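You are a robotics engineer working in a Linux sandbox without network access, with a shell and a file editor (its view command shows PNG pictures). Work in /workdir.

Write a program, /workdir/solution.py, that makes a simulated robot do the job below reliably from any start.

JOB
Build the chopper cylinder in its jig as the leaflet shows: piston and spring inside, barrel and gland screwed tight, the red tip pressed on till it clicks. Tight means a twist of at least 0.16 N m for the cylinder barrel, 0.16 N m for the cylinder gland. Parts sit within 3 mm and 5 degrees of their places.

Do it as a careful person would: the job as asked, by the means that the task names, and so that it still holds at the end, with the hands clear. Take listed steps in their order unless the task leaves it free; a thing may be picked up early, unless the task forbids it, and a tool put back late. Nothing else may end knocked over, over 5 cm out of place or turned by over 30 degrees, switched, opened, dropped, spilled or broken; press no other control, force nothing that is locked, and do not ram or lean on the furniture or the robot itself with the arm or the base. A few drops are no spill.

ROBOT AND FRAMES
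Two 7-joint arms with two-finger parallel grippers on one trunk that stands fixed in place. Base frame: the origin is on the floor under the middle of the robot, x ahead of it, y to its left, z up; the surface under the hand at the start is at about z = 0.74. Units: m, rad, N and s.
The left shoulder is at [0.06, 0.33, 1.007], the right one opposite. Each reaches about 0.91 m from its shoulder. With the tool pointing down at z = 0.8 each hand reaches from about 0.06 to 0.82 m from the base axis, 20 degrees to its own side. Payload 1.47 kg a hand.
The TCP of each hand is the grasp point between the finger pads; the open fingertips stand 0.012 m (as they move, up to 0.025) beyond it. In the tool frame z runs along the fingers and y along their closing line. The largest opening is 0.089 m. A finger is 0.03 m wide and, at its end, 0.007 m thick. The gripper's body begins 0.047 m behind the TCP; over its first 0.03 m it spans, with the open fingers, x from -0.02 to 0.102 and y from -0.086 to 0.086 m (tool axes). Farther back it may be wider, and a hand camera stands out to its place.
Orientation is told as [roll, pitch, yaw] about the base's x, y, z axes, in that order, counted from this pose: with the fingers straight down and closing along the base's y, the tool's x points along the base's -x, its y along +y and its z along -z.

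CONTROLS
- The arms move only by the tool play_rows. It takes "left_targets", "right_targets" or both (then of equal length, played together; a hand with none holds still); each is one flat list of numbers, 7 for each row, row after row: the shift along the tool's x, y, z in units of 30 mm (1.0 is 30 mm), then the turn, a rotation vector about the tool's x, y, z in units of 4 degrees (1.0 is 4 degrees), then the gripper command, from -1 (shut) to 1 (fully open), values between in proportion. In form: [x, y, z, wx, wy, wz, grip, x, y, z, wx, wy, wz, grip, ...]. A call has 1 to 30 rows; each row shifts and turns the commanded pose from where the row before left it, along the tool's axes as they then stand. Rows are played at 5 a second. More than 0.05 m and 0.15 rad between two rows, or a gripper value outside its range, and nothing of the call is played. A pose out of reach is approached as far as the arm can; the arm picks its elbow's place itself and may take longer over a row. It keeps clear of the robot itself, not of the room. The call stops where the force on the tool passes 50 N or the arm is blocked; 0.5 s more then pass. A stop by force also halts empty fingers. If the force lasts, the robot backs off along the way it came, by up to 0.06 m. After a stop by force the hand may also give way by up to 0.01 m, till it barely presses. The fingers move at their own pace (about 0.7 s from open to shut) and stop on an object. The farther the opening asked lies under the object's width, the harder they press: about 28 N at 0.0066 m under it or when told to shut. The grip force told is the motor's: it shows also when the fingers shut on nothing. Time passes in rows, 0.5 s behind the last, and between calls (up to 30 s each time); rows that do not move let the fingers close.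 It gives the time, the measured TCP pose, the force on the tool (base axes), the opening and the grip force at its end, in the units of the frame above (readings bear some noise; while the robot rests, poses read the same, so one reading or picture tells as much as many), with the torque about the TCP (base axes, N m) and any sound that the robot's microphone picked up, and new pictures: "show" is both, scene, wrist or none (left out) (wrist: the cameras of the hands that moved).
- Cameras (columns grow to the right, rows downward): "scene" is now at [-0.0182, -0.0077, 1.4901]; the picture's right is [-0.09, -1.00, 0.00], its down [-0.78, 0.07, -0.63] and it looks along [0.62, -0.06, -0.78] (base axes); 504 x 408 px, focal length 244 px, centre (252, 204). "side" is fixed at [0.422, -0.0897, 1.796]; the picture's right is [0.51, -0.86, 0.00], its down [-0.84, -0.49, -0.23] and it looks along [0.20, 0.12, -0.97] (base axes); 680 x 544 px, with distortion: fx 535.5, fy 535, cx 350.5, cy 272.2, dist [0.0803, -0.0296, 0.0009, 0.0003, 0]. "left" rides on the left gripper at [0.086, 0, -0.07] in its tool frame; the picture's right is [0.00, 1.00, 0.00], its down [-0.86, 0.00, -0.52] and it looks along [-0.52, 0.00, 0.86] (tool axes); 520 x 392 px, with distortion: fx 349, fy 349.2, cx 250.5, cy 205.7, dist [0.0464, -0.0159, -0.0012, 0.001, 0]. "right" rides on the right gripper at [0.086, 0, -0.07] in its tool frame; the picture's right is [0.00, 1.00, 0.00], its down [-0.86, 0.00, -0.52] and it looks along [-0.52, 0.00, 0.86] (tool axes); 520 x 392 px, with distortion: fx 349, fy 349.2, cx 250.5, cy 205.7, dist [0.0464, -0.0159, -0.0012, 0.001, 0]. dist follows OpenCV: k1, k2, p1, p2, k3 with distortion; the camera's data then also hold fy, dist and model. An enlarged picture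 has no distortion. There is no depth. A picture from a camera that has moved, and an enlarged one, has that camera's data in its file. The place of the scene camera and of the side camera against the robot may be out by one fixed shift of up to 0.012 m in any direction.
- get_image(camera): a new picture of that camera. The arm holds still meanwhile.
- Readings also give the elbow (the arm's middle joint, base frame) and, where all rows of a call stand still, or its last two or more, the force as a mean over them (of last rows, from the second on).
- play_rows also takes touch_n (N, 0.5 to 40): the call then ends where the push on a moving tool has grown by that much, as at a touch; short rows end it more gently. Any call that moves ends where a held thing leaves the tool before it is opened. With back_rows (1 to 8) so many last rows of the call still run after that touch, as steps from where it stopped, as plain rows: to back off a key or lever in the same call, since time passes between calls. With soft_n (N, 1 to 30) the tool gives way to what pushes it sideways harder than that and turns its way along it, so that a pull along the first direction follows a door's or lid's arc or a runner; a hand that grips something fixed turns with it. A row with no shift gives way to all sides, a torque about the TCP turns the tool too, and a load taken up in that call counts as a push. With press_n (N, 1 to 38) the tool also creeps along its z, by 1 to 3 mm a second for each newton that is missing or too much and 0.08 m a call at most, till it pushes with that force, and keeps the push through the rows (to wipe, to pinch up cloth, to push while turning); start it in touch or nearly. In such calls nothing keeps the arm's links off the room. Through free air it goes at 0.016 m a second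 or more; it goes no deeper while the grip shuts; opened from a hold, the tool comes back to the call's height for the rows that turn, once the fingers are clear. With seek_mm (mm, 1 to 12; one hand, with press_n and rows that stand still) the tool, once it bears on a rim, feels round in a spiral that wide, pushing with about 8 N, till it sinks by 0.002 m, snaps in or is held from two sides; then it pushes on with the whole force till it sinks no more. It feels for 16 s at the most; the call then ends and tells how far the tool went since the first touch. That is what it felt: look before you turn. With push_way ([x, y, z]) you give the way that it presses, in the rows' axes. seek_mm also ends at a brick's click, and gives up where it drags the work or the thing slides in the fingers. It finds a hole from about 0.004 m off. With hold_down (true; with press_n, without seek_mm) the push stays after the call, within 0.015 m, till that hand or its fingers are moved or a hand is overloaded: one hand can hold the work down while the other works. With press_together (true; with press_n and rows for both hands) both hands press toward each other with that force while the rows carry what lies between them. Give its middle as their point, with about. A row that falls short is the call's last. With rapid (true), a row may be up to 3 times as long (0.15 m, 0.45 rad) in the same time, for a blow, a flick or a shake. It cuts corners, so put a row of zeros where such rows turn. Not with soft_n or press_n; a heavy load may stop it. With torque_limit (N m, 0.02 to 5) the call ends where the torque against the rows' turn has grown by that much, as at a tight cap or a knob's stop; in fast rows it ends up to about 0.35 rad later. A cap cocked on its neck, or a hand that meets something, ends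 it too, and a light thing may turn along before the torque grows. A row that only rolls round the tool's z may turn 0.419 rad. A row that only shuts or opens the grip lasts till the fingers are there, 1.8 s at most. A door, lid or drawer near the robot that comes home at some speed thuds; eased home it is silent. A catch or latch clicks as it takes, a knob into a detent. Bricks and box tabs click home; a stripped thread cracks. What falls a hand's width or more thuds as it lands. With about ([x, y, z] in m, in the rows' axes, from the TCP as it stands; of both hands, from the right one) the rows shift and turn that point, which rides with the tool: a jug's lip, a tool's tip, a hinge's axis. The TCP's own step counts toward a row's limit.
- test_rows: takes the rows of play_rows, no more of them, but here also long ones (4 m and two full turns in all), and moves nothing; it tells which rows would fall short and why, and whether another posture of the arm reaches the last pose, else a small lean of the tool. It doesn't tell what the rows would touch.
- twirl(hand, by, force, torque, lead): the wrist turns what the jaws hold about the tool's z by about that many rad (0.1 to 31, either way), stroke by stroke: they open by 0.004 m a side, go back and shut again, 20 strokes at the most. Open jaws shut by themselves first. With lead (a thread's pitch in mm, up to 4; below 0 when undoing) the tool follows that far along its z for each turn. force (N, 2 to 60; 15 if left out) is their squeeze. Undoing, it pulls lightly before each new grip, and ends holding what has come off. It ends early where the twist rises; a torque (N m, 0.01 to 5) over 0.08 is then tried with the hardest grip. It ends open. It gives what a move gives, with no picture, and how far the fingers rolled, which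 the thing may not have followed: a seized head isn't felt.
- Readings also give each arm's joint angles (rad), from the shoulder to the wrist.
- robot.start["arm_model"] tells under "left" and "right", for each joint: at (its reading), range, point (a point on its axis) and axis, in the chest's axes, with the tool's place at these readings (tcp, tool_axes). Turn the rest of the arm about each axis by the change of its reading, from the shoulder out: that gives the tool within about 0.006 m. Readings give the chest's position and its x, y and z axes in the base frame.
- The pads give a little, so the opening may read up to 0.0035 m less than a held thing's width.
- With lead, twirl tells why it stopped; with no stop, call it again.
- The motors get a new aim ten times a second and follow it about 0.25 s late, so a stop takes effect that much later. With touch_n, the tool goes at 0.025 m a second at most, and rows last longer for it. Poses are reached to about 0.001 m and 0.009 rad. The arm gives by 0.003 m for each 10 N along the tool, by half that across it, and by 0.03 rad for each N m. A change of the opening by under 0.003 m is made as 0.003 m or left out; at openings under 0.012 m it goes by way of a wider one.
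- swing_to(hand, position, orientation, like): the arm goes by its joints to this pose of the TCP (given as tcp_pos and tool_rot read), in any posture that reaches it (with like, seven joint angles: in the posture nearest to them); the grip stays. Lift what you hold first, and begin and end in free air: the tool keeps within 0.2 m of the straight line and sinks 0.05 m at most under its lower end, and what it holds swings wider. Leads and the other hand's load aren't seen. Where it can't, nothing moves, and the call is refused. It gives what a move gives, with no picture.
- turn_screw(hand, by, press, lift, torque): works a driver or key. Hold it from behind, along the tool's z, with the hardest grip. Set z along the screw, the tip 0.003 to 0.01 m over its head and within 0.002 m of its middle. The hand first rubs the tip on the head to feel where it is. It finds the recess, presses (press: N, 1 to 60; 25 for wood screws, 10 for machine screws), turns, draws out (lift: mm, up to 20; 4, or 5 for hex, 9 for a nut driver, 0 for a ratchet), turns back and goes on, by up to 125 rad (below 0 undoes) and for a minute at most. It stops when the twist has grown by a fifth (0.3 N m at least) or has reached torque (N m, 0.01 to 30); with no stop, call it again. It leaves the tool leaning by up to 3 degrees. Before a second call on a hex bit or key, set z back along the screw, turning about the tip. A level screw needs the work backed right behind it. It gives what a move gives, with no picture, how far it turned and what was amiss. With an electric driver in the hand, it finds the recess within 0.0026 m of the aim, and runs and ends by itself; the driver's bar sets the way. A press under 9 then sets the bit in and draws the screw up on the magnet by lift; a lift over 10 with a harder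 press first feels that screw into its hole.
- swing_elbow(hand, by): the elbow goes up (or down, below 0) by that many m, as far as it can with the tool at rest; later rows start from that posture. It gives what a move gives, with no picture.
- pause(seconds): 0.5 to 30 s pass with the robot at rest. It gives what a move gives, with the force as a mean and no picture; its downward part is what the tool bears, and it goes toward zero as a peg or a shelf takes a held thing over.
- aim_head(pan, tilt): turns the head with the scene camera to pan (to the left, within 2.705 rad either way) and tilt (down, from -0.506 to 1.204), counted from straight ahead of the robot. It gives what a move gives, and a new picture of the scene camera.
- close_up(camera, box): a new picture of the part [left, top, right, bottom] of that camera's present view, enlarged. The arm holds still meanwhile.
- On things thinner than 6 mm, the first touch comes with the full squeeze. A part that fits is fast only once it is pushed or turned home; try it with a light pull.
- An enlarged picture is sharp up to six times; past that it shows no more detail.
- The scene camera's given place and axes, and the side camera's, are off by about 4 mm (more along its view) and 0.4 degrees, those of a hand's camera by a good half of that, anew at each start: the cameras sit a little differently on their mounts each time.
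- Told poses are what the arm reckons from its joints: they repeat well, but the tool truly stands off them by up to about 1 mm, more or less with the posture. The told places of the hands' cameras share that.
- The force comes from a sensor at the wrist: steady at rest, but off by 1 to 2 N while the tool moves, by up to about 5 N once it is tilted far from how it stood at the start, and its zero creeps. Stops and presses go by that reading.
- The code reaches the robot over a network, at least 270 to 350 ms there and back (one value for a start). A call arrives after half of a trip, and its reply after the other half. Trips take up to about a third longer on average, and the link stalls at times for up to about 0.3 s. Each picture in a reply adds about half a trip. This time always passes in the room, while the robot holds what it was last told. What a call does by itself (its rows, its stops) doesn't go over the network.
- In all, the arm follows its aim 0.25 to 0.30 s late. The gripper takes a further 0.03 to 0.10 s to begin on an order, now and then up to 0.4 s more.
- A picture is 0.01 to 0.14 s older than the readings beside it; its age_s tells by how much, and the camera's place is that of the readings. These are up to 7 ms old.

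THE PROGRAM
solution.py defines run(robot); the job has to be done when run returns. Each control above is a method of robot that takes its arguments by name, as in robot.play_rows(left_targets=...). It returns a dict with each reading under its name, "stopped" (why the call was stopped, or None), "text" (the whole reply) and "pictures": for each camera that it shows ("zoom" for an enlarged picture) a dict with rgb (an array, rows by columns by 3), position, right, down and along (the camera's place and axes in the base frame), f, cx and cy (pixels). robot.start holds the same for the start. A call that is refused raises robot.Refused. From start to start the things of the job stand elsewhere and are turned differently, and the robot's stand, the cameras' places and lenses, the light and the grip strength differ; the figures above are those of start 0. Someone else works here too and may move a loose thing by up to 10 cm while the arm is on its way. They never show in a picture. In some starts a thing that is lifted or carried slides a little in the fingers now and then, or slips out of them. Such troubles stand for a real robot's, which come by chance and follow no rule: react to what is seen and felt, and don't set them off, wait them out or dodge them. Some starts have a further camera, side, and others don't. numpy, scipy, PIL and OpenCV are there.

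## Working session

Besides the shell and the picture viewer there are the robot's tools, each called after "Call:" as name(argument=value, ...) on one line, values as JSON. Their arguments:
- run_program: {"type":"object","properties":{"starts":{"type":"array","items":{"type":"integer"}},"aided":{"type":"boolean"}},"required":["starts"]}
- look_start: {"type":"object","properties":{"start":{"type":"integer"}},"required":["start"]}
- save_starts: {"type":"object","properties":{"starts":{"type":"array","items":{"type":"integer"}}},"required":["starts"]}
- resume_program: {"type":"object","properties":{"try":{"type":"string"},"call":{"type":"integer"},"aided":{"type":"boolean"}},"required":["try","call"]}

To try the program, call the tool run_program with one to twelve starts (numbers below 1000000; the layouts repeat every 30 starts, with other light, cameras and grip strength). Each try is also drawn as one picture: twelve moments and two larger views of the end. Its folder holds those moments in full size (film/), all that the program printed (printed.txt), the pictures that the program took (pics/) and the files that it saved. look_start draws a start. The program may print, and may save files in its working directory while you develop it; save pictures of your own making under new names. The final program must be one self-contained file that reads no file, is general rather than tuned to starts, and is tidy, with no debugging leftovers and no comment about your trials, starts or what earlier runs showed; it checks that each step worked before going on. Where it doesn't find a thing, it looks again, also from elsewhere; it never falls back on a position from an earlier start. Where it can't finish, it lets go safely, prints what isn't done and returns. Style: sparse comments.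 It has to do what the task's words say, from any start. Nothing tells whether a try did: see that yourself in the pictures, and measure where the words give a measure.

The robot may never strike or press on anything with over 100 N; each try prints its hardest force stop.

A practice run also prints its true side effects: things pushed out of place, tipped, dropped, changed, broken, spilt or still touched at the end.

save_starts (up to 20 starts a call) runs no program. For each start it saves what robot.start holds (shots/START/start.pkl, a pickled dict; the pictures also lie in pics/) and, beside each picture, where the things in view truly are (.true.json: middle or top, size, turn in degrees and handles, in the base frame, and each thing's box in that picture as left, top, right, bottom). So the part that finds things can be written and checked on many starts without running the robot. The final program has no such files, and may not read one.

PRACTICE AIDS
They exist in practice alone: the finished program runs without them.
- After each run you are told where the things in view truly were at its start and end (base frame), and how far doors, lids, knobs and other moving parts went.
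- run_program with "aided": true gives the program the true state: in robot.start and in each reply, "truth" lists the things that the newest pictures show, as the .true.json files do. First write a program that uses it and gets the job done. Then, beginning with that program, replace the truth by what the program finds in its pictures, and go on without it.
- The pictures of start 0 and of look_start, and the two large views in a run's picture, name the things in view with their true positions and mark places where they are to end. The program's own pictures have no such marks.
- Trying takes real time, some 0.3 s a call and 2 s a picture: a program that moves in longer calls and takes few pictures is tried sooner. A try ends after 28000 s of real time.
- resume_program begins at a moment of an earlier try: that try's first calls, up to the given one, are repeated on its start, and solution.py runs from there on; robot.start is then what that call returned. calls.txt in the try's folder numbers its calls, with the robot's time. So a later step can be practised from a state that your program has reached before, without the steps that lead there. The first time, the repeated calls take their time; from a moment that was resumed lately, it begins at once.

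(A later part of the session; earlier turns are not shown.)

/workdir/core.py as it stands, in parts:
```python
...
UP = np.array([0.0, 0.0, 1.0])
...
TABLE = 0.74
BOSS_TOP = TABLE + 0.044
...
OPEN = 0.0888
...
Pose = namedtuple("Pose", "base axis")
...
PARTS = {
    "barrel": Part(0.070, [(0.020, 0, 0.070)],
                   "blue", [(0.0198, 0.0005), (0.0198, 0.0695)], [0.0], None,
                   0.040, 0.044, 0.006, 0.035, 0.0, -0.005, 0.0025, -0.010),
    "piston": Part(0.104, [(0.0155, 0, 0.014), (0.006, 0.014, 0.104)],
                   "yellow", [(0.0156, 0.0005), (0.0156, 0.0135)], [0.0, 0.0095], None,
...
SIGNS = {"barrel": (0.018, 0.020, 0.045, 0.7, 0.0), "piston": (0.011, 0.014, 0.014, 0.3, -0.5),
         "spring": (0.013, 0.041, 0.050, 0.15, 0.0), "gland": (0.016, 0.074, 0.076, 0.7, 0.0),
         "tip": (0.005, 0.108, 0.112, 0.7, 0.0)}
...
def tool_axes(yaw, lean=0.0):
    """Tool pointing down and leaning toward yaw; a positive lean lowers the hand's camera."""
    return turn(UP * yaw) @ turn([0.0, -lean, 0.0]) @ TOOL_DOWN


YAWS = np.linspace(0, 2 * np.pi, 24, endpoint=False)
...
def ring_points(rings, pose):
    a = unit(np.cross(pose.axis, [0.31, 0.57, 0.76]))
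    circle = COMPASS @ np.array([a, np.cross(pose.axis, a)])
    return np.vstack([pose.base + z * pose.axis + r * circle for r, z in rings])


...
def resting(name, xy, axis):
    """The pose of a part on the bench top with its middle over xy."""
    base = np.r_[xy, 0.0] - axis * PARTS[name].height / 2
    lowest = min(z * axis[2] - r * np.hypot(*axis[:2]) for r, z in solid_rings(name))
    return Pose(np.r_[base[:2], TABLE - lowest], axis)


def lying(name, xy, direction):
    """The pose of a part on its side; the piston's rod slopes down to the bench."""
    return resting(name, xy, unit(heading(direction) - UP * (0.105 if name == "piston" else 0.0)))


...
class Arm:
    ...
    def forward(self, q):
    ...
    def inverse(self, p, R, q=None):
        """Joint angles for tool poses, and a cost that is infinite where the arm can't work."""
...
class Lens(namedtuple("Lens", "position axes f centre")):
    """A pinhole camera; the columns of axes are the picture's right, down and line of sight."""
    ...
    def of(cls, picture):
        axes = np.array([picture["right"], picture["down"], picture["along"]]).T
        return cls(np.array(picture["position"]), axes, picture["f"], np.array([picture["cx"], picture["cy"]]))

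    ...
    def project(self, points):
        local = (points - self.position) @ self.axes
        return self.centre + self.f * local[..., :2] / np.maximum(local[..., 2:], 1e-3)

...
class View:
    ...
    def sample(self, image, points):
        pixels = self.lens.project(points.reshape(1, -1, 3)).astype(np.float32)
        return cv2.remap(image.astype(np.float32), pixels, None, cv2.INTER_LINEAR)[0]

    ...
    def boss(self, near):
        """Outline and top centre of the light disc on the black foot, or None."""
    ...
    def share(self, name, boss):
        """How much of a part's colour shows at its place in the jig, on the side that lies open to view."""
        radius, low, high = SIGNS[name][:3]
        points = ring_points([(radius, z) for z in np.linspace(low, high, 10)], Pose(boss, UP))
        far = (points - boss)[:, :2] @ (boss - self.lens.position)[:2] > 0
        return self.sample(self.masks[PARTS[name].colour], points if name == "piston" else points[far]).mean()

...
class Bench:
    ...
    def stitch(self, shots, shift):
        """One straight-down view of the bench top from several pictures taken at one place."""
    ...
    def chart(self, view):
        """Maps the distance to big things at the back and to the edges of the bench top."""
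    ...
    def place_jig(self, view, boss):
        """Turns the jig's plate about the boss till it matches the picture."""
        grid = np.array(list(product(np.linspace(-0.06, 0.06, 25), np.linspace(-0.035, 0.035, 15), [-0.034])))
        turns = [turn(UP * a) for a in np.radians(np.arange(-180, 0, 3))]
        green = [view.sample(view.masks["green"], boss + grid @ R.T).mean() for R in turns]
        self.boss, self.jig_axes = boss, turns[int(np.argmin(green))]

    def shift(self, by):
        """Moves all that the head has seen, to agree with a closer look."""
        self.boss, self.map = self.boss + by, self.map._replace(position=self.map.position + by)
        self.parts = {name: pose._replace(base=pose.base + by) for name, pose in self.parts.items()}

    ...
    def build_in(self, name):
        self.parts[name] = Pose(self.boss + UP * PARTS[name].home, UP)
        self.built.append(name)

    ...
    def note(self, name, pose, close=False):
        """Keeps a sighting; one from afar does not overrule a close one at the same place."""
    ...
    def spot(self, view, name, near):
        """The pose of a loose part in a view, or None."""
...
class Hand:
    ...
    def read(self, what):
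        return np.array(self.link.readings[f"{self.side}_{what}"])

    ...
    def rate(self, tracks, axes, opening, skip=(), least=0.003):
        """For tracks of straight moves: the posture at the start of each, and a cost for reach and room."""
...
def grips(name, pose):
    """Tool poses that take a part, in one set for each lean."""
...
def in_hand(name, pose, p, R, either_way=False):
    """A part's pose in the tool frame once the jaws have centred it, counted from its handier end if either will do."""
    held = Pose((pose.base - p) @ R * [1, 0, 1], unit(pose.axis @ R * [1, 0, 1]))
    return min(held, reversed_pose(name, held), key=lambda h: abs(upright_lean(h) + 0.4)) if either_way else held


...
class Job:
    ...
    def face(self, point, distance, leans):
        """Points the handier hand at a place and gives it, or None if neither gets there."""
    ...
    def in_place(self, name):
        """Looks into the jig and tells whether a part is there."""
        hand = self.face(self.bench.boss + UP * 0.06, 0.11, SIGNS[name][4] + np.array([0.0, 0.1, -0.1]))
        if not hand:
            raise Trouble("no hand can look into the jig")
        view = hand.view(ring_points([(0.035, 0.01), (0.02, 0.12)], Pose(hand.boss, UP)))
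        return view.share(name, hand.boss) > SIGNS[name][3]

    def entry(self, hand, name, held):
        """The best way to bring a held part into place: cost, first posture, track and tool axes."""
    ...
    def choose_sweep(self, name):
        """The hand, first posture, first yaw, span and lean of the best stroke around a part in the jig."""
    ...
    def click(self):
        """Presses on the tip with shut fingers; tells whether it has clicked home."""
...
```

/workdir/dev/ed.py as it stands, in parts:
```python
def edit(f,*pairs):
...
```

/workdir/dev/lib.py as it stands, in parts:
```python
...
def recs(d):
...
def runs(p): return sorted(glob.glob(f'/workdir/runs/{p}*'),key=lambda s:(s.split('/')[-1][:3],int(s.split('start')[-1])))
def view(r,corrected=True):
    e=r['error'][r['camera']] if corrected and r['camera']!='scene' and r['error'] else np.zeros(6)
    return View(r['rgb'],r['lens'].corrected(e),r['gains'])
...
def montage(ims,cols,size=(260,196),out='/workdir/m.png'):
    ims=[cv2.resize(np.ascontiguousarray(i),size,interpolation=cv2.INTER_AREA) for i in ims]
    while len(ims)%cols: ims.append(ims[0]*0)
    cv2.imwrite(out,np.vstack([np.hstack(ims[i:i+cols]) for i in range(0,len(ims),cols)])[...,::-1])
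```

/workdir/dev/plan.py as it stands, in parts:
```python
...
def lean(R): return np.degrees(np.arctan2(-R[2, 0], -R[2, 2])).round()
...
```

```bash
cd /workdir && cat dev/lib.py; echo ------; cat dev/plan.py; echo ------; cat dev/crowd.py; cat runs/043_start51/pics/005_zoom.json; ls shots | tr '\n' ' '; ls runs | tr '\n' ' ' | cut -c1-3000
```

```text
exec(open('/workdir/src/1_geometry.py').read()+open('/workdir/src/2_vision.py').read()+open('/workdir/src/3_hand.py').read()+open('/workdir/src/4_job.py').read())
import pickle,glob,sys,time,json
np.set_printoptions(precision=2,suppress=True,linewidth=200)
NAMES={'barrel': 'cylinder barrel', 'piston': 'piston with rod', 'spring': 'return spring', 'gland': 'cylinder gland', 'tip': 'rod tip', 'foot': 'cylinder foot'}
def recs(d):
    out=[];gains={}
    with open(d+'/rec.pkl','rb') as f:
        while True:
            try: r=pickle.load(f)
            except EOFError: break
            r['rgb']=cv2.imdecode(r['png'],1)[...,::-1]; r['lens']=Lens(*r['lens']); r['run']=d.split('/')[-1]
            r['wide']=r['camera']!='scene' and r['lens'].f<400
            if r['wide'] or r['camera'] not in gains: gains[r['camera']]=white_balance(r['rgb'])
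            r['gains']=gains[r['camera']]; r['T']={k:t for k,v in NAMES.items() for t in (r['truth'] or []) if t['name']==v}
            out.append(r)
    return out
def runs(p): return sorted(glob.glob(f'/workdir/runs/{p}*'),key=lambda s:(s.split('/')[-1][:3],int(s.split('start')[-1])))
def view(r,corrected=True):
    e=r['error'][r['camera']] if corrected and r['camera']!='scene' and r['error'] else np.zeros(6)
    return View(r['rgb'],r['lens'].corrected(e),r['gains'])
def tool(r,side=None):
    s=side or r['camera']; return np.array(r['read'][s+'_tcp_pos']),Rotation.from_euler('xyz',r['read'][s+'_tool_rot']).as_matrix()@TOOL_DOWN
def montage(ims,cols,size=(260,196),out='/workdir/m.png'):
    ims=[cv2.resize(np.ascontiguousarray(i),size,interpolation=cv2.INTER_AREA) for i in ims]
    while len(ims)%cols: ims.append(ims[0]*0)
    cv2.imwrite(out,np.vstack([np.hstack(ims[i:i+cols]) for i in range(0,len(ims),cols)])[...,::-1])
------
exec(open('lib.py').read())
class Fake:
    class Refused(Exception): pass
    def __init__(s,n): s.start=pickle.load(open(f'/workdir/shots/{n}/start.pkl','rb'))
def layout(n):
    T={}
    for f in glob.glob(f'/workdir/shots/{n}/pics/*.true.json'):
        for t in json.load(open(f))['things']: T[t['name']]=t
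    return T
def job_for(n):
    J=Job(Fake(n)); T=layout(n); b=J.bench
    if 'cylinder foot' not in T or any(NAMES[k] not in T for k in PARTS): return None
    b.boss=np.r_[np.array(T['cylinder foot']['centre'][:2])+[.0065,0],BOSS_TOP]; b.jig_axes=turn(UP*np.pi/2)
    b.map=Lens(np.array([0,0,1.5]),np.array([[0.0,-1,0],[-1,0,0],[0,0,-1]]),608,np.array([448,880.])); b.walls=np.ones((704,896)); b.top=b.walls
    for k in PARTS:
        t=T[NAMES[k]]; b.parts[k]=resting(k,t['centre'][:2],UP if t['tilt']==0 else heading(np.radians(t['yaw'])))
    for h in J.hands:
        h.boss=b.boss; J.link.readings[h.side+'_joint angles']=np.r_[h.PARKED,0]
    return J
def lean(R): return np.degrees(np.arctan2(-R[2, 0], -R[2, 2])).round()
def yaw(R): return np.degrees(np.arctan2(R[1, 1], R[0, 1]) - np.pi / 2).round() % 360
if __name__=='__main__':
  for n in range(30):
    J=job_for(n)
    if not J: continue
    t=time.time(); c=J.choose_grip('barrel')
    if not c: print(n,'NONE'); continue
    h,q,(hov,p),R=c; held=in_hand('barrel',J.bench.parts['barrel'],p,R,True); e=J.entry(h,'barrel',held)
    print(n,h.side,'pick',yaw(R),lean(R),'entry',round(e[0],2),(yaw(e[3]),lean(e[3]),e[1]) if e[3] is not None else '',round(time.time()-t,1))
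------
exec(open('near.py').read().split("def cases")[0])
def dense(name,pose): return ring_points([(r,z) for r,lo,hi in PARTS[name].solid for z in np.linspace(lo,hi,10)],pose)
def cases(J,rng,n,where):
    b=J.bench; out=[]; start=dict(b.parts); names=list(PARTS)
    while len(out)<n:
        name=rng.choice([k for k in names if k in start]); i=names.index(name)
        b.parts={k:p for k,p in start.items() if names.index(k)>i}; b.built=[]
        for k in names[:i]: b.build_in(k)
        loose=[k for k in b.parts if k not in b.built]
        if where=='part':
            if not loose: continue
            xy=middle((k:=rng.choice(loose)),b.parts[k])[:2]+rng.uniform(-.07,.07,2)
        else: xy=np.array([rng.uniform(.45,.86),rng.uniform(-.3,.3)])
        up=rng.random()<(0.15 if name=='barrel' else 0.5)
        pose=resting(name,xy,UP) if up else lying(name,xy,rng.uniform(0,6.28))
        P=dense(name,pose)+UP*.001
        w=b.lookup(b.walls,P-0.25*(P[:,2:]-TABLE)*[1,0,0]).min()
        loc=np.abs((P-b.boss)@b.jig_axes); j=np.hypot(np.maximum(loc[:,0]-.064,0),np.maximum(loc[:,1]-.042,0)).min()
        o=min([np.linalg.norm(P[::3,None]-dense(k,b.parts[k])[None,::3],axis=-1).min() for k in loose] or [1])
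        inside=any(np.linalg.norm(middle(k,b.parts[k])[:2]-P[:,:2],axis=1).min()<0.012 or np.linalg.norm(middle(k,b.parts[k])[:2]-xy)<0.028 for k in loose)
        if w<0.002 or j<0.002 or o<0.003 or inside: continue
        if (where=='wall' and w<0.04 and xy[0]>.7) or (where=='jig' and j<0.02) or (where=='part' and o<0.015):
            out.append((name,dict(b.parts,**{name:pose}),list(b.built)))
    b.parts=start
    return out
def work(a):
    d,where=a; J=job_of(d); b=J.bench; rng=np.random.default_rng(int(d.split('start')[-1])); res=[]; ev=[]
    J.send=lambda h,q:None
    for h in J.hands: h.jaws=h.approach=h.move=lambda *a,**k:None
    def pick(n): ev.append('move '+n); b.forget(n); return n
    J.pick=pick; J.put_down=lambda n:None; J.inspect=lambda n:None
    inner=J.drag
    def drag(n):
        before=b.parts[n]; inner(n); pull=b.parts[n].base-before.base
        g=min(b.clearance(dense(n,before)+UP*.002+pull*s,0.0,[n]) for s in np.linspace(.15,1,8))
        ev.append('drag '+n+('!' if g<=0 else ''))
    J.drag=drag
    for name,parts,built in cases(J,rng,8,where):
        b.parts,b.built,b.close,b.inspected=dict(parts),built,{},{}; del ev[:]; t=time.process_time(); r='LOOP'
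        for _ in range(4):
            if J.choose_grip(name): r='room' if ev else 'grip'; break
            try: J.make_room(name,0.003)
            except Trouble: r='NONE'; break
        pose=parts[name]
        res.append((where,r,name,stance(pose),middle(name,pose).round(3),pose.axis.round(2),b.boss[:2].round(2),list(ev),d.split('/')[-1],round(time.process_time()-t,1)))
    return res
if __name__=='__main__':
    from collections import Counter
    res=sum(Pool(2).map(work,[(d,w) for d in runs('028') for w in ('wall','jig','part')]),[])
    for r in res:
        if r[1].isupper() or len(r[7])>1 or '!' in ''.join(r[7]): print(*r)
    print(sorted(Counter(r[:2] for r in res).items()), max(r[-1] for r in res))
{"position": [-0.0151, -0.0002, 1.4939], "right": [-0.0019, -1.0, 0.0], "down": [-0.7518, 0.0014, -0.6594], "along": [0.6594, -0.0012, -0.7518], "f": 858.7, "cx": 9.3, "cy": 300.6, "age_s": 0.074}0 1 10 11 12 13 14 15 16 17 18 19 2 20 21 22 23 24 25 26 27 28 29 3 4 5 51 6 7 8 9 003_start0 004_start0 005_start0 006_start0 007_start0 008_start0 009_start0 010_start0 010_start21 011_start1 011_start11 011_start14 011_start21 011_start28 011_start3 011_start6 011_start9 012_start21 013_start0 013_start1 014_start0 014_start1 014_start2 014_start3 015_start20 015_start21 015_start4 015_start5 015_start6 015_start7 015_start8 015_start9 016_start0 016_start11 016_start4 017_start21 017_start6 017_start7 017_start9 018_start10 018_start11 018_start12 018_start13 018_start14 018_start15 018_start16 018_start17 018_start18 018_start19 018_start22 018_start6 019_start17 020_start17 020_start18 020_start20 020_start23 020_start24 020_start25 020_start26 020_start27 020_start28 020_start29 020_start6 020_start8 021_start0 021_start1 021_start2 021_start3 021_start4 021_start5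 021_start6 021_start7 022_start0 022_start1 022_start2 022_start3 022_start5 022_start6 022_start7 022_start9 023_start2 024_start0 025_start0 026_start12 026_start15 026_start16 026_start2 026_start20 026_start21 026_start23 026_start27 026_start28 026_start3 026_start6 026_start9 027_start0 027_start23 027_start9 028_start0 028_start1 028_start10 028_start11 028_start13 028_start14 028_start17 028_start18 028_start4 028_start5 028_start7 028_start8 029_start10 029_start13 029_start19 029_start2 029_start21 029_start22 029_start24 029_start25 029_start26 029_start29 030_start10 031_start0 031_start13 031_start14 031_start17 031_start4 031_start8 032_start30 032_start31 032_start32 032_start33 032_start34 032_start35 032_start36 032_start37 032_start38 032_start39 032_start40 032_start41 033_start0 033_start1 033_start10 033_start13 033_start18 033_start21 033_start25 033_start7 034_start21 035_start13 035_start16 035_start2 035_start21 035_start22 035_start24 035_start27 035_start3 035_start5 035_start9 036_start1 036_start10 036_start12 036_start13 036_start2 036_start21 036_start22 036_start24 036_start3 036_start4 036_start6 036_start8 037_start21 038_start21 039_start21 040_start21 041_start21 042_start13 042_start16 042_start2 042_start21 042_start27 042_start7 043_start42 043_start43 043_start44 043_start45 043_start46 043_start47 043_start48 043_start49 043_start50 043_start51 043_start52 043_start53 
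```

```bash
cd /workdir && cat dev/near.py | head -40; cat dev/survey_only.py; cat > dev/u1.py <<'EOF'
exec(open('/workdir/dev/plan.py').read().split("if __name__")[0])
def pic(f):
    j=json.load(open(f.replace('.png','.json'))); j['rgb']=cv2.imread(f)[...,::-1].copy(); return j
def surveyed(d,start):
    class F:
        class Refused(Exception): pass
    F.start=pickle.load(open(start,'rb')); J=Job(F)
    fs=sorted(glob.glob(d+'/pics/*_zoom.png'))[:4]; shots=[(p['rgb'],Lens.of(p)) for p in map(pic,fs)]
    b=J.bench; v=b.stitch(shots,np.zeros(3)); c=np.array([.6,0,TABLE]); b.place_jig(v,v.boss(c)[1]); b.chart(v)
    for n in PARTS:
        p=b.spot(v,n,c)
        if p: b.note(n,p)
    b.chart(v)
    for h in J.hands: J.link.readings[h.side+'_joint angles']=np.r_[h.PARKED,0]
    return J,v
if __name__=='__main__':
    J,v=surveyed('/workdir/runs/043_start51','/workdir/shots/51/start.pkl'); b=J.bench
    print(b.boss); b.shift(np.array([.73,-.05,BOSS_TOP])-b.boss)
    for k in ('barrel','piston','spring'): b.build_in(k)
    for dist in (.11,.09,.07):
      for ln in (-.5,-.3,-.2,-.1,0,.1,.2,.3):
        axes=np.array([tool_axes(y,ln) for y in YAWS]); p=b.boss+UP*.06-dist*axes[:,:,2]; s=f'{dist} {ln:5}'
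        for h in J.hands:
            q,c0=h.arm.inverse(p,axes); q,c=h.rate(p[:,None],axes,0.044); s+=f'  {h.side} reach {np.isfinite(c0).sum():2} clear {np.isfinite(c).sum():2} best {c.min():.2f}'
        print(s)
    cv2.imwrite('/workdir/m.png',np.dstack([v.light,v.light,v.light+100*(b.walls<0)]).clip(0,255).astype(np.uint8))
EOF
python3 dev/u1.py; python3 - <<'EOF'
import json,glob
for n in range(30):
    T={}
    for f in glob.glob(f'/workdir/shots/{n}/pics/*.true.json'):
        for t in json.load(open(f))['things']: T[t['name']]=t
    print(n,[ (k[:13],T[k]['centre'],T[k].get('yaw')) for k in ('cylinder foot','leaflet') if k in T])
EOF
```

```text
exec(open('lib.py').read())
from multiprocessing import Pool
class Fake:
    class Refused(Exception): pass
    def __init__(s,d): s.start=pickle.load(open(d+'/start.pkl','rb'))
class Planned(Exception): pass
def job_of(d):
    R=[r for r in recs(d) if r['camera']=='scene'][:4]
    J=Job(Fake(d)); b=J.bench; v=b.stitch([(r['rgb'],r['lens']) for r in R],np.zeros(3)); c=np.array([0.6,0,TABLE])
    b.place_jig(v,v.boss(c)[1]); b.chart(v); b.parts={k:p for k in PARTS if (p:=b.spot(v,k,c))}; b.chart(v)
    for h in J.hands: h.boss=b.boss; J.link.readings[h.side+'_joint angles']=np.r_[h.PARKED,0]
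    def send(h,q): raise Planned(h,q)
    J.send=send
    return J
def cases(J,rng,n,where):
    b=J.bench; out=[]
    while len(out)<n:
        name=rng.choice(list(PARTS)); xy=np.array([rng.uniform(.45,.86),rng.uniform(-.3,.3)])
        up=rng.random()<(0.15 if name=='barrel' else 0.5)
        pose=resting(name,xy,UP) if up else lying(name,xy,rng.uniform(0,6.28))
        P=ring_points(solid_rings(name),pose); b.parts={}; b.built=[]
        w=b.lookup(b.walls,P-0.25*(P[:,2:]-TABLE)*[1,0,0]).min()
        loc=np.abs((P-b.boss)@b.jig_axes); j=np.hypot(np.maximum(loc[:,0]-.064,0),np.maximum(loc[:,1]-.042,0)).min()
        cj=np.abs((middle(name,pose)-b.boss)@b.jig_axes)
        if w<0.002 or j<0.002 or (cj[0]<.07 and cj[1]<.05): continue
        if (where=='wall' and w<0.04 and xy[0]>.7) or (where=='jig' and j<0.02): out.append((name,pose,w,j))
    return out
def work(a):
    d,where=a; J=job_of(d); b=J.bench; rng=np.random.default_rng(int(d.split('start')[-1])); res=[]
    for name,pose,w,j in cases(J,rng,8,where):
        b.parts={}; b.built=[]
        for k in PARTS:
            if k==name: break
            b.build_in(k)
        b.parts[name]=pose; t=time.process_time()
        if J.choose_grip(name): r='grip'
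        else:
            try: J.make_room(name,0.003); r='?'
            except Planned: r='room'
            except Trouble: r='NONE'


def run(robot):
    import pickle
    job = Job(robot)
    shots = []
    shoot = job.scene.shoot
    job.scene.shoot = lambda px: (shots.append(shoot(px)), shots[-1])[1]
    try:
        print(job.survey())
    finally:
        pickle.dump(dict(shots=[(rgb, tuple(l)) for rgb, l in shots], read={k: v for k, v in job.link.readings.items() if k != 'pictures'}), open('survey.pkl', 'wb'))
    print(job.bench.boss, job.bench.parts)
0 [('cylinder foot', [0.624, 0.05, 0.768], -90.0)]
1 [('cylinder foot', [0.623, 0.1, 0.768], -90.0)]
2 []
3 []
4 [('cylinder foot', [0.624, 0.05, 0.768], -90.0)]
5 [('cylinder foot', [0.674, 0.1, 0.768], -90.0)]
6 [('cylinder foot', [0.624, 0.05, 0.768], -90.0), ('leaflet', [0.834, -0.029, 0.873], -82.0)]
7 [('cylinder foot', [0.674, 0.1, 0.768], -90.0)]
8 [('cylinder foot', [0.623, 0.0, 0.768], -90.0)]
9 [('cylinder foot', [0.623, 0.05, 0.768], -90.0)]
10 [('cylinder foot', [0.624, 0.05, 0.768], -90.0)]
11 [('cylinder foot', [0.623, -0.05, 0.768], -90.0)]
12 [('cylinder foot', [0.623, 0.15, 0.768], -90.0)]
13 [('cylinder foot', [0.623, 0.0, 0.768], -90.0)]
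14 [('cylinder foot', [0.623, 0.0, 0.768], -90.0)]
15 [('cylinder foot', [0.624, 0.05, 0.768], -90.0)]
16 [('cylinder foot', [0.624, 0.15, 0.768], -90.0)]
17 [('cylinder foot', [0.623, -0.05, 0.768], -90.0)]
18 [('cylinder foot', [0.623, -0.05, 0.768], -90.0)]
19 [('cylinder foot', [0.624, 0.05, 0.768], -90.0)]
20 [('cylinder foot', [0.673, 0.0, 0.768], -90.0)]
21 [('cylinder foot', [0.723, -0.05, 0.768], -90.0)]
22 [('cylinder foot', [0.623, 0.0, 0.768], -90.0)]
23 [('cylinder foot', [0.624, 0.15, 0.768], -90.0)]
24 [('cylinder foot', [0.623, -0.05, 0.768], -90.0)]
25 [('cylinder foot', [0.623, -0.05, 0.768], -90.0)]
26 [('cylinder foot', [0.673, -0.05, 0.768], -90.0)]
27 [('cylinder foot', [0.624, 0.1, 0.768], -90.0)]
28 [('cylinder foot', [0.673, -0.05, 0.768], -90.0)]
29 [('cylinder foot', [0.624, 0.1, 0.768], -90.0)]Traceback (most recent call last):
  File "/workdir/dev/u1.py", line 1, in <module>
    exec(open('/workdir/dev/plan.py').read().split("if __name__")[0])
    ~~~~^^^^^^^^^^^^^^^^^^^^^^^^^^^^^^^^^^^^^^^^^^^^^^^^^^^^^^^^^^^^^
  File "<string>", line 1, in <module>
FileNotFoundError: [Errno 2] No such file or directory: 'lib.py'
```

```bash
cd /workdir/dev && python3 u1.py
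```

```text
[ 0.73 -0.05  0.78]
0.11  -0.5  left reach  8 clear  8 best 0.00  right reach 10 clear 10 best 0.01
0.11  -0.3  left reach  5 clear  5 best 0.00  right reach 10 clear 10 best 0.00
0.11  -0.2  left reach  0 clear  0 best inf  right reach  8 clear  8 best 0.00
0.11  -0.1  left reach  0 clear  0 best inf  right reach  0 clear  0 best inf
0.11     0  left reach  0 clear  0 best inf  right reach  0 clear  0 best inf
0.11   0.1  left reach  0 clear  0 best inf  right reach  0 clear  0 best inf
0.11   0.2  left reach  0 clear  0 best inf  right reach  6 clear  6 best 0.00
0.11   0.3  left reach  4 clear  4 best 0.03  right reach  8 clear  8 best 0.01
0.09  -0.5  left reach  9 clear  9 best 0.00  right reach 10 clear 10 best 0.01
0.09  -0.3  left reach  5 clear  5 best 0.00  right reach 10 clear 10 best 0.00
0.09  -0.2  left reach  0 clear  0 best inf  right reach  8 clear  8 best 0.00
0.09  -0.1  left reach  0 clear  0 best inf  right reach  4 clear  4 best 0.64
0.09     0  left reach  0 clear  0 best inf  right reach  0 clear  0 best inf
0.09   0.1  left reach  0 clear  0 best inf  right reach  2 clear  2 best 1.25
0.09   0.2  left reach  0 clear  0 best inf  right reach  6 clear  6 best 0.00
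0.09   0.3  left reach  4 clear  4 best 0.03  right reach  8 clear  8 best 0.01
0.07  -0.5  left reach  9 clear  9 best 0.07  right reach 10 clear 10 best 0.08
0.07  -0.3  left reach  5 clear  5 best 0.16  right reach 10 clear 10 best 0.16
0.07  -0.2  left reach  0 clear  0 best inf  right reach  8 clear  8 best 0.16
0.07  -0.1  left reach  0 clear  0 best inf  right reach  4 clear  4 best 0.57
0.07     0  left reach  0 clear  0 best inf  right reach  0 clear  0 best inf
0.07   0.1  left reach  0 clear  0 best inf  right reach  2 clear  2 best 1.11
0.07   0.2  left reach  0 clear  0 best inf  right reach  6 clear  6 best 0.17
0.07   0.3  left reach  4 clear  4 best 0.21  right reach  8 clear  8 best 0.18
```

View /workdir/m.png

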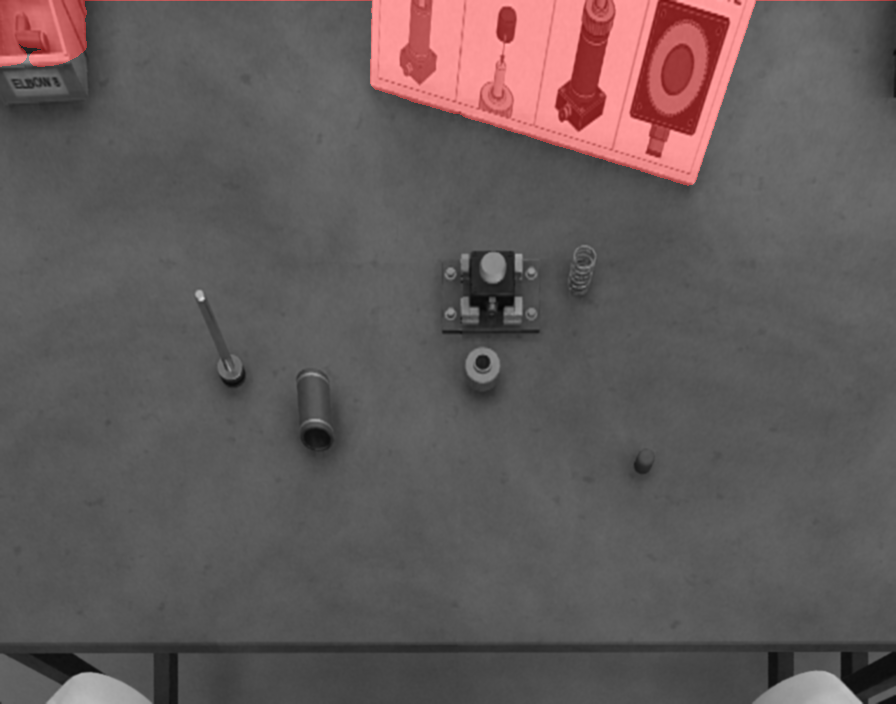

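```bash
cd /workdir/dev && grep -h "shares" ../runs/04[2]*/log.txt ../runs/03[356]*/log.txt | sort | awk '{print}' | python3 -c "
import sys,re,collections
d=collections.defaultdict(list)
for l in sys.stdin:
    n=l.split()[1]; d[n].append(eval(l[l.index('{'):])[n])
for n,v in d.items(): print(n,sorted(v))
"
cat > u2.py <<'EOF'
exec(open('u1.py').read().split("if __name__=='__main__':\n    J,v")[0])
from multiprocessing import Pool
class Planned(Exception): pass
def check(xy):
    J,v=surveyed('/workdir/runs/043_start51','/workdir/shots/51/start.pkl'); b=J.bench
    b.shift(np.r_[xy,BOSS_TOP]-b.boss); b.parts={}; out=[]
    for h in J.hands: h.boss=b.boss
    def send(h,q): raise Planned(h,q)
    J.send=send
    yaws, leans = np.array(list(product(YAWS, np.radians([0, -12, 12, -24, 24])))).T
    axes = np.array([tool_axes(*a) for a in zip(yaws, leans)])
    out.append('cal '+'/'.join(str(sum(np.isfinite(h.rate((b.boss-d*axes[:,:,2])[:,None],axes,OPEN)[1]).any() for d in (0.19, 0.10, 0.10, 0.19, 0.12, 0.16, 0.14))) for h in J.hands))
    for name in PARTS:
        s=name+':'
        if name=='barrel':
            for h in J.hands:
                ok=0
                for ln in np.radians([45,37,30,24,18]):
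                    pose=lying(name,(.5,0),0.); p,R=[g[0] for l,g in grips(name,pose) if abs(l-ln)<.01][0]
                    ok+=np.isfinite(J.entry(h,name,in_hand(name,pose,p,R,True))[0])
                s+=f'{h.side[0]}{ok}'
        else:
            pose=resting(name,(.5,0),UP)
            for h in J.hands:
                s+=h.side[0]+str(sum(np.isfinite(J.entry(h,name,in_hand(name,pose,*g[0]))[0]) for l,g in grips(name,pose)))
        b.build_in(name)
        if name in ('barrel','gland','tip'):
            try: r=J.choose_sweep(name); s+=f' sw({np.degrees(r[3]):.0f},{np.degrees(r[4]):.0f})'
            except Trouble: s+=' NOSWEEP'
        try: J.in_place(name)
        except Planned as e:
            R=e.args[0].arm.forward(e.args[1][None])[1][0]; s+=f' v{np.radians(lean(R)):.1f}'
        except Trouble: s+=' NOVIEW'
        out.append(s)
    try: J.click()
    except Planned: pass
    except Trouble: out.append('NOCLICK')
    return f'{xy} '+' | '.join(out)
if __name__=='__main__':
    for r in Pool(2).map(check,list(product((.53,.58,.63,.68,.73,.78),(-.2,-.1,-.05,0,.05,.15,.2)))): print(r)
EOF
time python3 u2.py
```

```text
barrel [0.0, 0.0, 0.0, 0.0, 0.0, 0.0, 0.0, 0.0, 0.0, 0.0, 0.0, 0.0, 0.0, 0.0, 0.0, 0.0, 0.0, 0.01, 0.01, 0.01, 0.02, 0.02, 0.02, 0.03, 0.04]
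gland [0.09, 0.14, 0.25, 0.26, 0.27, 0.28, 0.29, 0.3, 0.37, 0.44, 0.46, 0.57]
piston [0.0, 0.0, 0.0, 0.0, 0.0, 0.0, 0.0, 0.0, 0.0, 0.0, 0.0, 0.65, 0.66, 0.66, 0.66, 0.66, 0.67, 0.67, 0.67, 0.67, 0.67, 0.67, 0.67, 0.67, 0.68, 0.68, 0.68, 0.68, 0.69, 0.69, 0.7, 0.72, 0.74, 0.74]
spring [0.0, 0.0, 0.0, 0.0, 0.0, 0.0, 0.0, 0.0, 0.0, 0.0, 0.04, 0.31, 0.45, 0.53, 0.55, 0.57, 0.58, 0.59, 0.59, 0.59, 0.6, 0.6, 0.61, 0.62, 0.62, 0.62, 0.62, 0.62, 0.62, 0.62, 0.63, 0.63, 0.63, 0.63]
tip [0.0, 0.0, 0.0, 0.0, 0.0, 1.0, 1.0, 1.0, 1.0, 1.0, 1.0, 1.0, 1.0, 1.0, 1.0, 1.0, 1.0, 1.0, 1.0, 1.0, 1.0, 1.0, 1.0, 1.0, 1.0, 1.0, 1.0, 1.0, 1.0, 1.0, 1.0, 1.0, 1.0]
(0.53, -0.2) cal 7/7 | barrel:l5r5 sw(150,0) v0.1 | piston:l8r9 v-0.4 | spring:l8r9 v0.1 | gland:l8r9 sw(150,0) v0.1 | tip:l8r9 sw(150,0) v0.1
(0.53, -0.1) cal 7/7 | barrel:l5r5 sw(150,0) v0.1 | piston:l9r9 v-0.4 | spring:l9r9 v0.1 | gland:l9r9 sw(150,0) v0.1 | tip:l9r9 sw(150,0) v0.1
(0.53, -0.05) cal 7/7 | barrel:l5r5 sw(150,0) v0.1 | piston:l9r9 v-0.6 | spring:l9r9 v0.1 | gland:l9r9 sw(150,0) v0.1 | tip:l9r9 sw(150,0) v0.1
(0.53, 0) cal 7/7 | barrel:l5r5 sw(150,0) v0.1 | piston:l9r9 v-0.4 | spring:l9r9 v0.1 | gland:l9r9 sw(150,0) v0.1 | tip:l9r9 sw(150,0) v0.1
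(0.53, 0.05) cal 7/7 | barrel:l5r5 sw(150,0) v0.1 | piston:l9r9 v-0.6 | spring:l9r9 v0.1 | gland:l9r9 sw(150,0) v0.1 | tip:l9r9 sw(150,0) v0.1
(0.53, 0.15) cal 7/7 | barrel:l5r5 sw(150,0) v0.1 | piston:l9r9 v-0.4 | spring:l9r9 v0.1 | gland:l9r9 sw(150,0) v0.1 | tip:l9r9 sw(150,0) v0.1
(0.53, 0.2) cal 7/7 | barrel:l5r5 sw(150,0) v0.1 | piston:l9r8 v-0.4 | spring:l9r8 v0.1 | gland:l9r8 sw(150,0) v0.1 | tip:l9r8 sw(150,0) v0.1
(0.58, -0.2) cal 7/7 | barrel:l5r5 sw(150,0) v0.1 | piston:l6r9 v-0.4 | spring:l6r9 v0.1 | gland:l6r9 sw(150,0) v0.1 | tip:l6r9 sw(150,0) v0.1
(0.58, -0.1) cal 7/7 | barrel:l5r5 sw(150,0) v0.1 | piston:l9r9 v-0.4 | spring:l9r9 v0.1 | gland:l9r9 sw(150,0) v0.1 | tip:l9r9 sw(150,0) v0.1
(0.58, -0.05) cal 7/7 | barrel:l5r5 sw(150,0) v0.1 | piston:l9r9 v-0.4 | spring:l9r9 v0.1 | gland:l9r9 sw(150,0) v0.1 | tip:l9r9 sw(150,0) v0.1
(0.58, 0) cal 7/7 | barrel:l5r5 sw(150,0) v0.1 | piston:l9r9 v-0.4 | spring:l9r9 v0.1 | gland:l9r9 sw(150,0) v0.1 | tip:l9r9 sw(150,0) v0.1
(0.58, 0.05) cal 7/7 | barrel:l5r5 sw(150,0) v0.1 | piston:l9r9 v-0.4 | spring:l9r9 v0.1 | gland:l9r9 sw(150,0) v0.1 | tip:l9r9 sw(150,0) v0.1
(0.58, 0.15) cal 7/7 | barrel:l5r5 sw(150,0) v0.1 | piston:l9r8 v-0.4 | spring:l9r8 v0.1 | gland:l9r8 sw(150,0) v0.1 | tip:l9r8 sw(150,0) v0.1
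(0.58, 0.2) cal 7/7 | barrel:l5r5 sw(150,0) v0.1 | piston:l9r6 v-0.4 | spring:l9r6 v0.1 | gland:l9r6 sw(150,0) v0.1 | tip:l9r6 sw(150,0) v0.1
(0.63, -0.2) cal 7/7 | barrel:l5r5 sw(150,0) v-0.1 | piston:l3r9 v-0.4 | spring:l4r9 v-0.1 | gland:l4r9 sw(150,0) v-0.1 | tip:l4r9 sw(150,0) v-0.1
(0.63, -0.1) cal 7/7 | barrel:l5r5 sw(150,0) v-0.1 | piston:l7r9 v-0.4 | spring:l8r9 v-0.1 | gland:l8r9 sw(150,0) v-0.1 | tip:l8r9 sw(150,0) v-0.1
(0.63, -0.05) cal 7/7 | barrel:l5r5 sw(150,0) v-0.1 | piston:l8r9 v-0.4 | spring:l9r9 v-0.1 | gland:l9r9 sw(150,0) v-0.1 | tip:l9r9 sw(150,0) v-0.1
(0.63, 0) cal 7/7 | barrel:l5r5 sw(150,0) v-0.1 | piston:l9r9 v-0.4 | spring:l9r9 v-0.1 | gland:l9r9 sw(150,0) v-0.1 | tip:l9r9 sw(150,0) v-0.1
(0.63, 0.05) cal 7/7 | barrel:l5r5 sw(150,0) v-0.1 | piston:l9r8 v-0.4 | spring:l9r9 v-0.1 | gland:l9r9 sw(150,0) v-0.1 | tip:l9r9 sw(150,0) v-0.1
(0.63, 0.15) cal 7/7 | barrel:l5r5 sw(150,0) v-0.1 | piston:l9r5 v-0.4 | spring:l9r6 v-0.1 | gland:l9r6 sw(150,0) v-0.1 | tip:l9r6 sw(150,0) v-0.1
(0.63, 0.2) cal 7/7 | barrel:l5r5 sw(150,0) v-0.1 | piston:l9r3 v-0.4 | spring:l9r4 v-0.1 | gland:l9r4 sw(150,0) v-0.1 | tip:l9r4 sw(150,0) v-0.1
(0.68, -0.2) cal 7/7 | barrel:l5r5 sw(150,0) v-0.1 | piston:l0r9 v-0.4 | spring:l1r9 v-0.1 | gland:l1r9 sw(150,0) v-0.1 | tip:l1r9 sw(150,0) v-0.1
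(0.68, -0.1) cal 7/7 | barrel:l5r5 sw(150,0) v-0.1 | piston:l4r9 v-0.4 | spring:l4r9 v-0.1 | gland:l5r9 sw(150,0) v-0.1 | tip:l5r9 sw(150,0) v-0.1
(0.68, -0.05) cal 7/7 | barrel:l5r5 sw(150,0) v-0.1 | piston:l6r9 v-0.4 | spring:l6r9 v-0.1 | gland:l6r9 sw(150,-6) v-0.1 | tip:l6r9 sw(120,-6) v-0.1
(0.68, 0) cal 7/7 | barrel:l5r5 sw(120,-6) v-0.1 | piston:l8r8 v-0.6 | spring:l8r8 v-0.1 | gland:l8r8 sw(120,-12) v-0.1 | tip:l8r8 sw(120,-12) v-0.1
(0.68, 0.05) cal 7/7 | barrel:l5r5 sw(150,0) v-0.1 | piston:l9r6 v-0.4 | spring:l9r6 v-0.1 | gland:l9r6 sw(150,-6) v-0.1 | tip:l9r6 sw(120,-6) v-0.1
(0.68, 0.15) cal 7/7 | barrel:l5r5 sw(150,0) v-0.1 | piston:l9r2 v-0.4 | spring:l9r3 v-0.1 | gland:l9r3 sw(150,0) v-0.1 | tip:l9r3 sw(150,0) v-0.1
(0.68, 0.2) cal 7/7 | barrel:l5r5 sw(150,0) v-0.1 | piston:l9r0 v-0.4 | spring:l9r1 v-0.1 | gland:l9r1 sw(150,0) v-0.1 | tip:l9r1 sw(150,0) v-0.1
(0.73, -0.2) cal 5/7 | barrel:l5r5 sw(150,0) v-0.1 | piston:l0r8 v-0.4 | spring:l0r9 v-0.1 | gland:l0r9 sw(150,-6) v-0.1 | tip:l0r9 sw(120,-6) v-0.1
(0.73, -0.1) cal 7/7 | barrel:l5r5 sw(120,-12) v-0.1 | piston:l2r8 v-0.4 | spring:l2r8 v-0.1 | gland:l2r8 sw(120,-12) v-0.1 | tip:l2r8 sw(90,-12) v-0.1
(0.73, -0.05) cal 7/7 | barrel:l5r5 sw(120,-12) NOVIEW | piston:l4r6 v-0.4 | spring:l4r6 NOVIEW | gland:l4r6 sw(90,-12) NOVIEW | tip:l4r6 sw(90,-18) NOVIEW
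(0.73, 0) cal 7/7 | barrel:l5r5 sw(90,-18) NOVIEW | piston:l5r5 v-0.5 | spring:l6r6 NOVIEW | gland:l6r6 sw(90,-18) NOVIEW | tip:l6r6 sw(90,-18) NOVIEW
(0.73, 0.05) cal 7/7 | barrel:l5r5 sw(120,-12) NOVIEW | piston:l6r4 v-0.4 | spring:l6r4 NOVIEW | gland:l6r4 sw(90,-12) NOVIEW | tip:l6r4 sw(90,-18) NOVIEW
(0.73, 0.15) cal 7/7 | barrel:l5r5 sw(150,-6) v-0.1 | piston:l8r0 v-0.4 | spring:l8r0 v-0.1 | gland:l8r0 sw(120,-6) v-0.1 | tip:l8r0 sw(120,-12) v-0.1
(0.73, 0.2) cal 7/5 | barrel:l5r5 sw(150,0) v-0.1 | piston:l8r0 v-0.4 | spring:l9r0 v-0.1 | gland:l9r0 sw(150,-6) v-0.1 | tip:l9r0 sw(120,-6) v-0.1
(0.78, -0.2) cal 0/7 | barrel:l0r5 sw(90,-12) NOVIEW | piston:l0r6 v-0.5 | spring:l0r6 NOVIEW | gland:l0r6 sw(90,-12) NOVIEW | tip:l0r6 sw(90,-18) NOVIEW
(0.78, -0.1) cal 7/7 | barrel:l5r5 sw(90,-18) NOVIEW | piston:l0r4 v-0.5 | spring:l0r4 NOVIEW | gland:l0r5 sw(90,-18) NOVIEW | tip:l0r5 sw(60,-18) NOVIEW
(0.78, -0.05) cal 7/7 | barrel:l5r5 sw(60,-18) NOVIEW | piston:l0r4 v-0.5 | spring:l1r4 NOVIEW | gland:l2r4 sw(60,-18) NOVIEW | tip:l2r4 sw(38,-18) NOVIEW
(0.78, 0) cal 7/7 | barrel:l5r5 NOSWEEP NOVIEW | piston:l2r2 v-0.6 | spring:l2r2 NOVIEW | gland:l2r2 NOSWEEP NOVIEW | tip:l2r2 NOSWEEP NOVIEW
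(0.78, 0.05) cal 7/7 | barrel:l5r5 sw(60,-18) NOVIEW | piston:l4r0 v-0.5 | spring:l4r1 NOVIEW | gland:l4r2 sw(60,-18) NOVIEW | tip:l4r2 sw(38,-18) NOVIEW
(0.78, 0.15) cal 7/3 | barrel:l5r5 sw(90,-12) NOVIEW | piston:l6r0 v-0.6 | spring:l6r0 NOVIEW | gland:l6r0 sw(90,-18) NOVIEW | tip:l6r0 sw(90,-18) NOVIEW
(0.78, 0.2) cal 7/0 | barrel:l5r0 sw(90,-12) NOVIEW | piston:l6r0 v-0.5 | spring:l6r0 NOVIEW | gland:l6r0 sw(90,-12) NOVIEW | tip:l6r0 sw(90,-18) NOVIEW
real	1m58.104s
user	3m31.397s
sys	0m0.412s
```

```bash
cd /workdir/dev && cat > u3.py <<'EOF'
exec(open('lib.py').read())
import os
ims={True:[],False:[]}; rows=[]
for d in runs('02[6-9]')+runs('03')+runs('042'):
    if not os.path.exists(d+'/rec.pkl'): continue
    for r in recs(d):
        if not r['tag'].startswith('in_place') or r['camera']=='scene': continue
        name=r['tag'].split()[1]
        if name=='barrel' or name=='piston': continue
        T=r['T']; 
        ref=T.get('barrel')
        if not ref: continue
        boss=np.r_[ref['centre'][:2],BOSS_TOP]; g=T.get('gland'); there=bool(g and g['centre'][2]>.83)
        v=view(r); pts=ring_points([(0.016,z) for z in np.linspace(.074,.076,10)],Pose(boss,UP))
        far=(pts-boss)[:,:2]@(boss-v.lens.position)[:2]>0
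        G=v.masks['grey']; s=[v.sample(m,p).mean() for m in (G,G&(v.light>70)) for p in (pts[far],pts)]
        rows.append((there,*s)); 
        im=r['rgb'].copy()
        for u in v.lens.project(pts[:48]).astype(int): cv2.circle(im,tuple(map(int,u)),2,(255,0,255),-1)
        ims[there].append((s[0],im))
rows=np.array(rows)
for t in (0,1):
    x=rows[rows[:,0]==t][:,1:]; print(t,len(x)); print(np.percentile(x,[0,5,50,95,100],axis=0))
montage([i for _,i in sorted(ims[False],key=lambda x:-x[0])[:8]]+[i for _,i in sorted(ims[True],key=lambda x:x[0])[:4]],4)
EOF
python3 u3.py
```

```text
0 104
[[0.04 0.05 0.02 0.01]
 [0.1  0.07 0.09 0.04]
 [0.29 0.19 0.28 0.14]
 [0.53 0.31 0.5  0.25]
 [0.63 0.38 0.61 0.31]]
1 68
[[0.33 0.67 0.33 0.67]
 [0.38 0.69 0.38 0.69]
 [0.42 0.71 0.42 0.71]
 [1.   1.   0.97 0.99]
 [1.   1.   1.   1.  ]]
```

View /workdir/m.png

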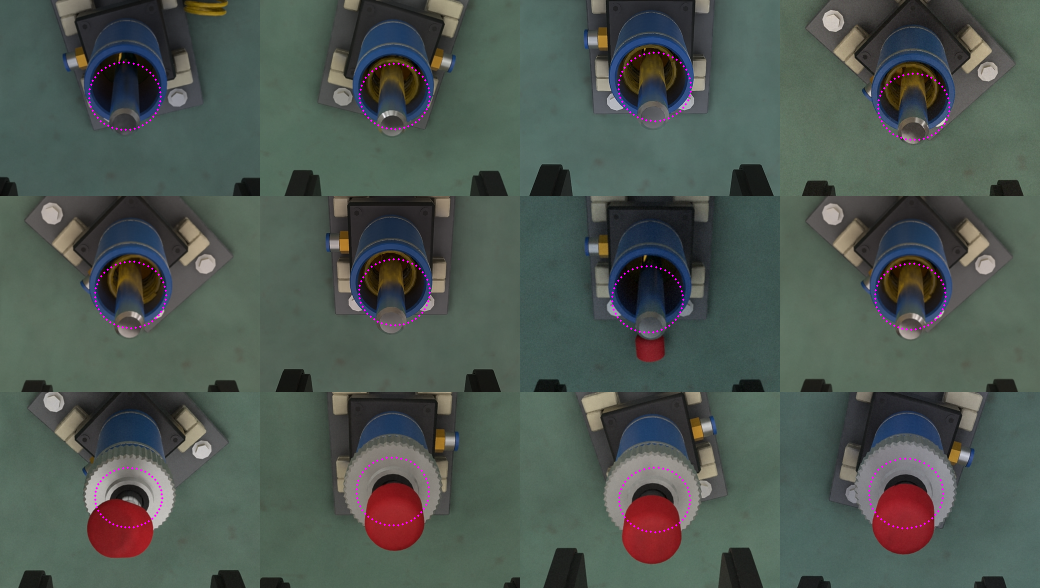

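```bash
cd /workdir && python3 - <<'EOF'
exec(open('dev/ed.py').read())
edit('2_vision.py',
('''        """How much of a part's colour shows at its place in the jig, on the side that lies open to view."""
''','''        """How much of a part's colour shows at its place in the jig; of the spring, the far side lies open to view."""
'''),
('''points if name == "piston" else points[far]).mean()''','''points[far] if name == "spring" else points).mean()'''))
edit('4_job.py',
('''        hand = self.face(self.bench.boss + UP * 0.06, 0.11, SIGNS[name][4] + np.array([0.0, 0.1, -0.1]))
        if not hand:
''','''        hand = None
        for leans in ((0.0, 0.1, -0.1), (0.2,), (0.3, 0.4)):
            hand = hand or self.face(self.bench.boss + UP * 0.06, 0.11, SIGNS[name][4] + np.array(leans))
        if not hand:
'''))
EOF
cd dev && cat > u4.py <<'EOF'
exec(open('lib.py').read())
import os,collections
S=collections.defaultdict(list)
for d in runs('02[6-9]')+runs('03')+runs('042'):
    if not os.path.exists(d+'/rec.pkl'): continue
    R=recs(d); feet=[r['T']['foot']['centre'] for r in R if 'foot' in r['T']]
    if not feet: continue
    boss=np.r_[feet[0][0]+.0065,feet[0][1],BOSS_TOP]
    for r in R:
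        if not r['tag'].startswith('in_place') or r['camera']=='scene': continue
        name=r['tag'].split()[1]; v=view(r)
        for n in {name,'barrel'} if name=='spring' else {name}:
            g=r['T'].get(n); there=bool(g and np.hypot(*(g['centre'][:2]-boss[:2]))<.006)
            S[n,there].append(float(v.share(n,boss)))
for k in sorted(S): print(k,len(S[k]),np.percentile(S[k],[0,5,50,95,100]))
EOF
python3 u4.py; sed -i 's/product((.53,.58,.63,.68,.73,.78),(-.2,-.1,-.05,0,.05,.15,.2))/product((.73,.78),(-.1,-.05,0,.05,.15))/' u2.py; python3 u2.py; cd ..; ./build.sh dev/dbg.py dev/signs_log.py; awk 'length>120' core.py
```

```text
('barrel', False) 49 [0.   0.   0.   0.02 0.02]
('barrel', True) 88 [0.49 0.51 0.56 0.81 0.88]
('gland', False) 16 [0.09 0.11 0.16 0.28 0.31]
('piston', False) 21 [0. 0. 0. 0. 0.]
('piston', True) 64 [0.65 0.65 0.67 0.7  0.96]
('spring', False) 25 [0.   0.   0.   0.   0.01]
('spring', True) 63 [0.24 0.42 0.59 0.64 0.67]
('tip', False) 12 [0. 0. 0. 1. 1.]
('tip', True) 58 [1. 1. 1. 1. 1.]
(0.73, -0.1) cal 7/7 | barrel:l5r5 sw(120,-12) v-0.1 | piston:l2r8 v-0.4 | spring:l2r8 v-0.1 | gland:l2r8 sw(120,-12) v-0.1 | tip:l2r8 sw(90,-12) v-0.1
(0.73, -0.05) cal 7/7 | barrel:l5r5 sw(120,-12) v0.2 | piston:l4r6 v-0.4 | spring:l4r6 v0.2 | gland:l4r6 sw(90,-12) v0.2 | tip:l4r6 sw(90,-18) v0.2
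(0.73, 0) cal 7/7 | barrel:l5r5 sw(90,-18) v0.2 | piston:l5r5 v-0.5 | spring:l6r6 v0.2 | gland:l6r6 sw(90,-18) v0.2 | tip:l6r6 sw(90,-18) v0.2
(0.73, 0.05) cal 7/7 | barrel:l5r5 sw(120,-12) v0.2 | piston:l6r4 v-0.4 | spring:l6r4 v0.2 | gland:l6r4 sw(90,-12) v0.2 | tip:l6r4 sw(90,-18) v0.2
(0.73, 0.15) cal 7/7 | barrel:l5r5 sw(150,-6) v-0.1 | piston:l8r0 v-0.4 | spring:l8r0 v-0.1 | gland:l8r0 sw(120,-6) v-0.1 | tip:l8r0 sw(120,-12) v-0.1
(0.78, -0.1) cal 7/7 | barrel:l5r5 sw(90,-18) v0.2 | piston:l0r4 v-0.5 | spring:l0r4 v0.2 | gland:l0r5 sw(90,-18) v0.2 | tip:l0r5 sw(60,-18) v0.2
(0.78, -0.05) cal 7/7 | barrel:l5r5 sw(60,-18) v0.4 | piston:l0r4 v-0.5 | spring:l1r4 v0.4 | gland:l2r4 sw(60,-18) v0.4 | tip:l2r4 sw(38,-18) v0.4
(0.78, 0) cal 7/7 | barrel:l5r5 NOSWEEP v0.4 | piston:l2r2 v-0.6 | spring:l2r2 v0.4 | gland:l2r2 NOSWEEP v0.4 | tip:l2r2 NOSWEEP v0.4
(0.78, 0.05) cal 7/7 | barrel:l5r5 sw(60,-18) v0.4 | piston:l4r0 v-0.5 | spring:l4r1 v0.4 | gland:l4r2 sw(60,-18) v0.4 | tip:l4r2 sw(38,-18) v0.4
(0.78, 0.15) cal 7/3 | barrel:l5r5 sw(90,-12) v0.2 | piston:l6r0 v-0.6 | spring:l6r0 v0.2 | gland:l6r0 sw(90,-18) v0.2 | tip:l6r0 sw(90,-18) v0.2
1516 solution.py
```

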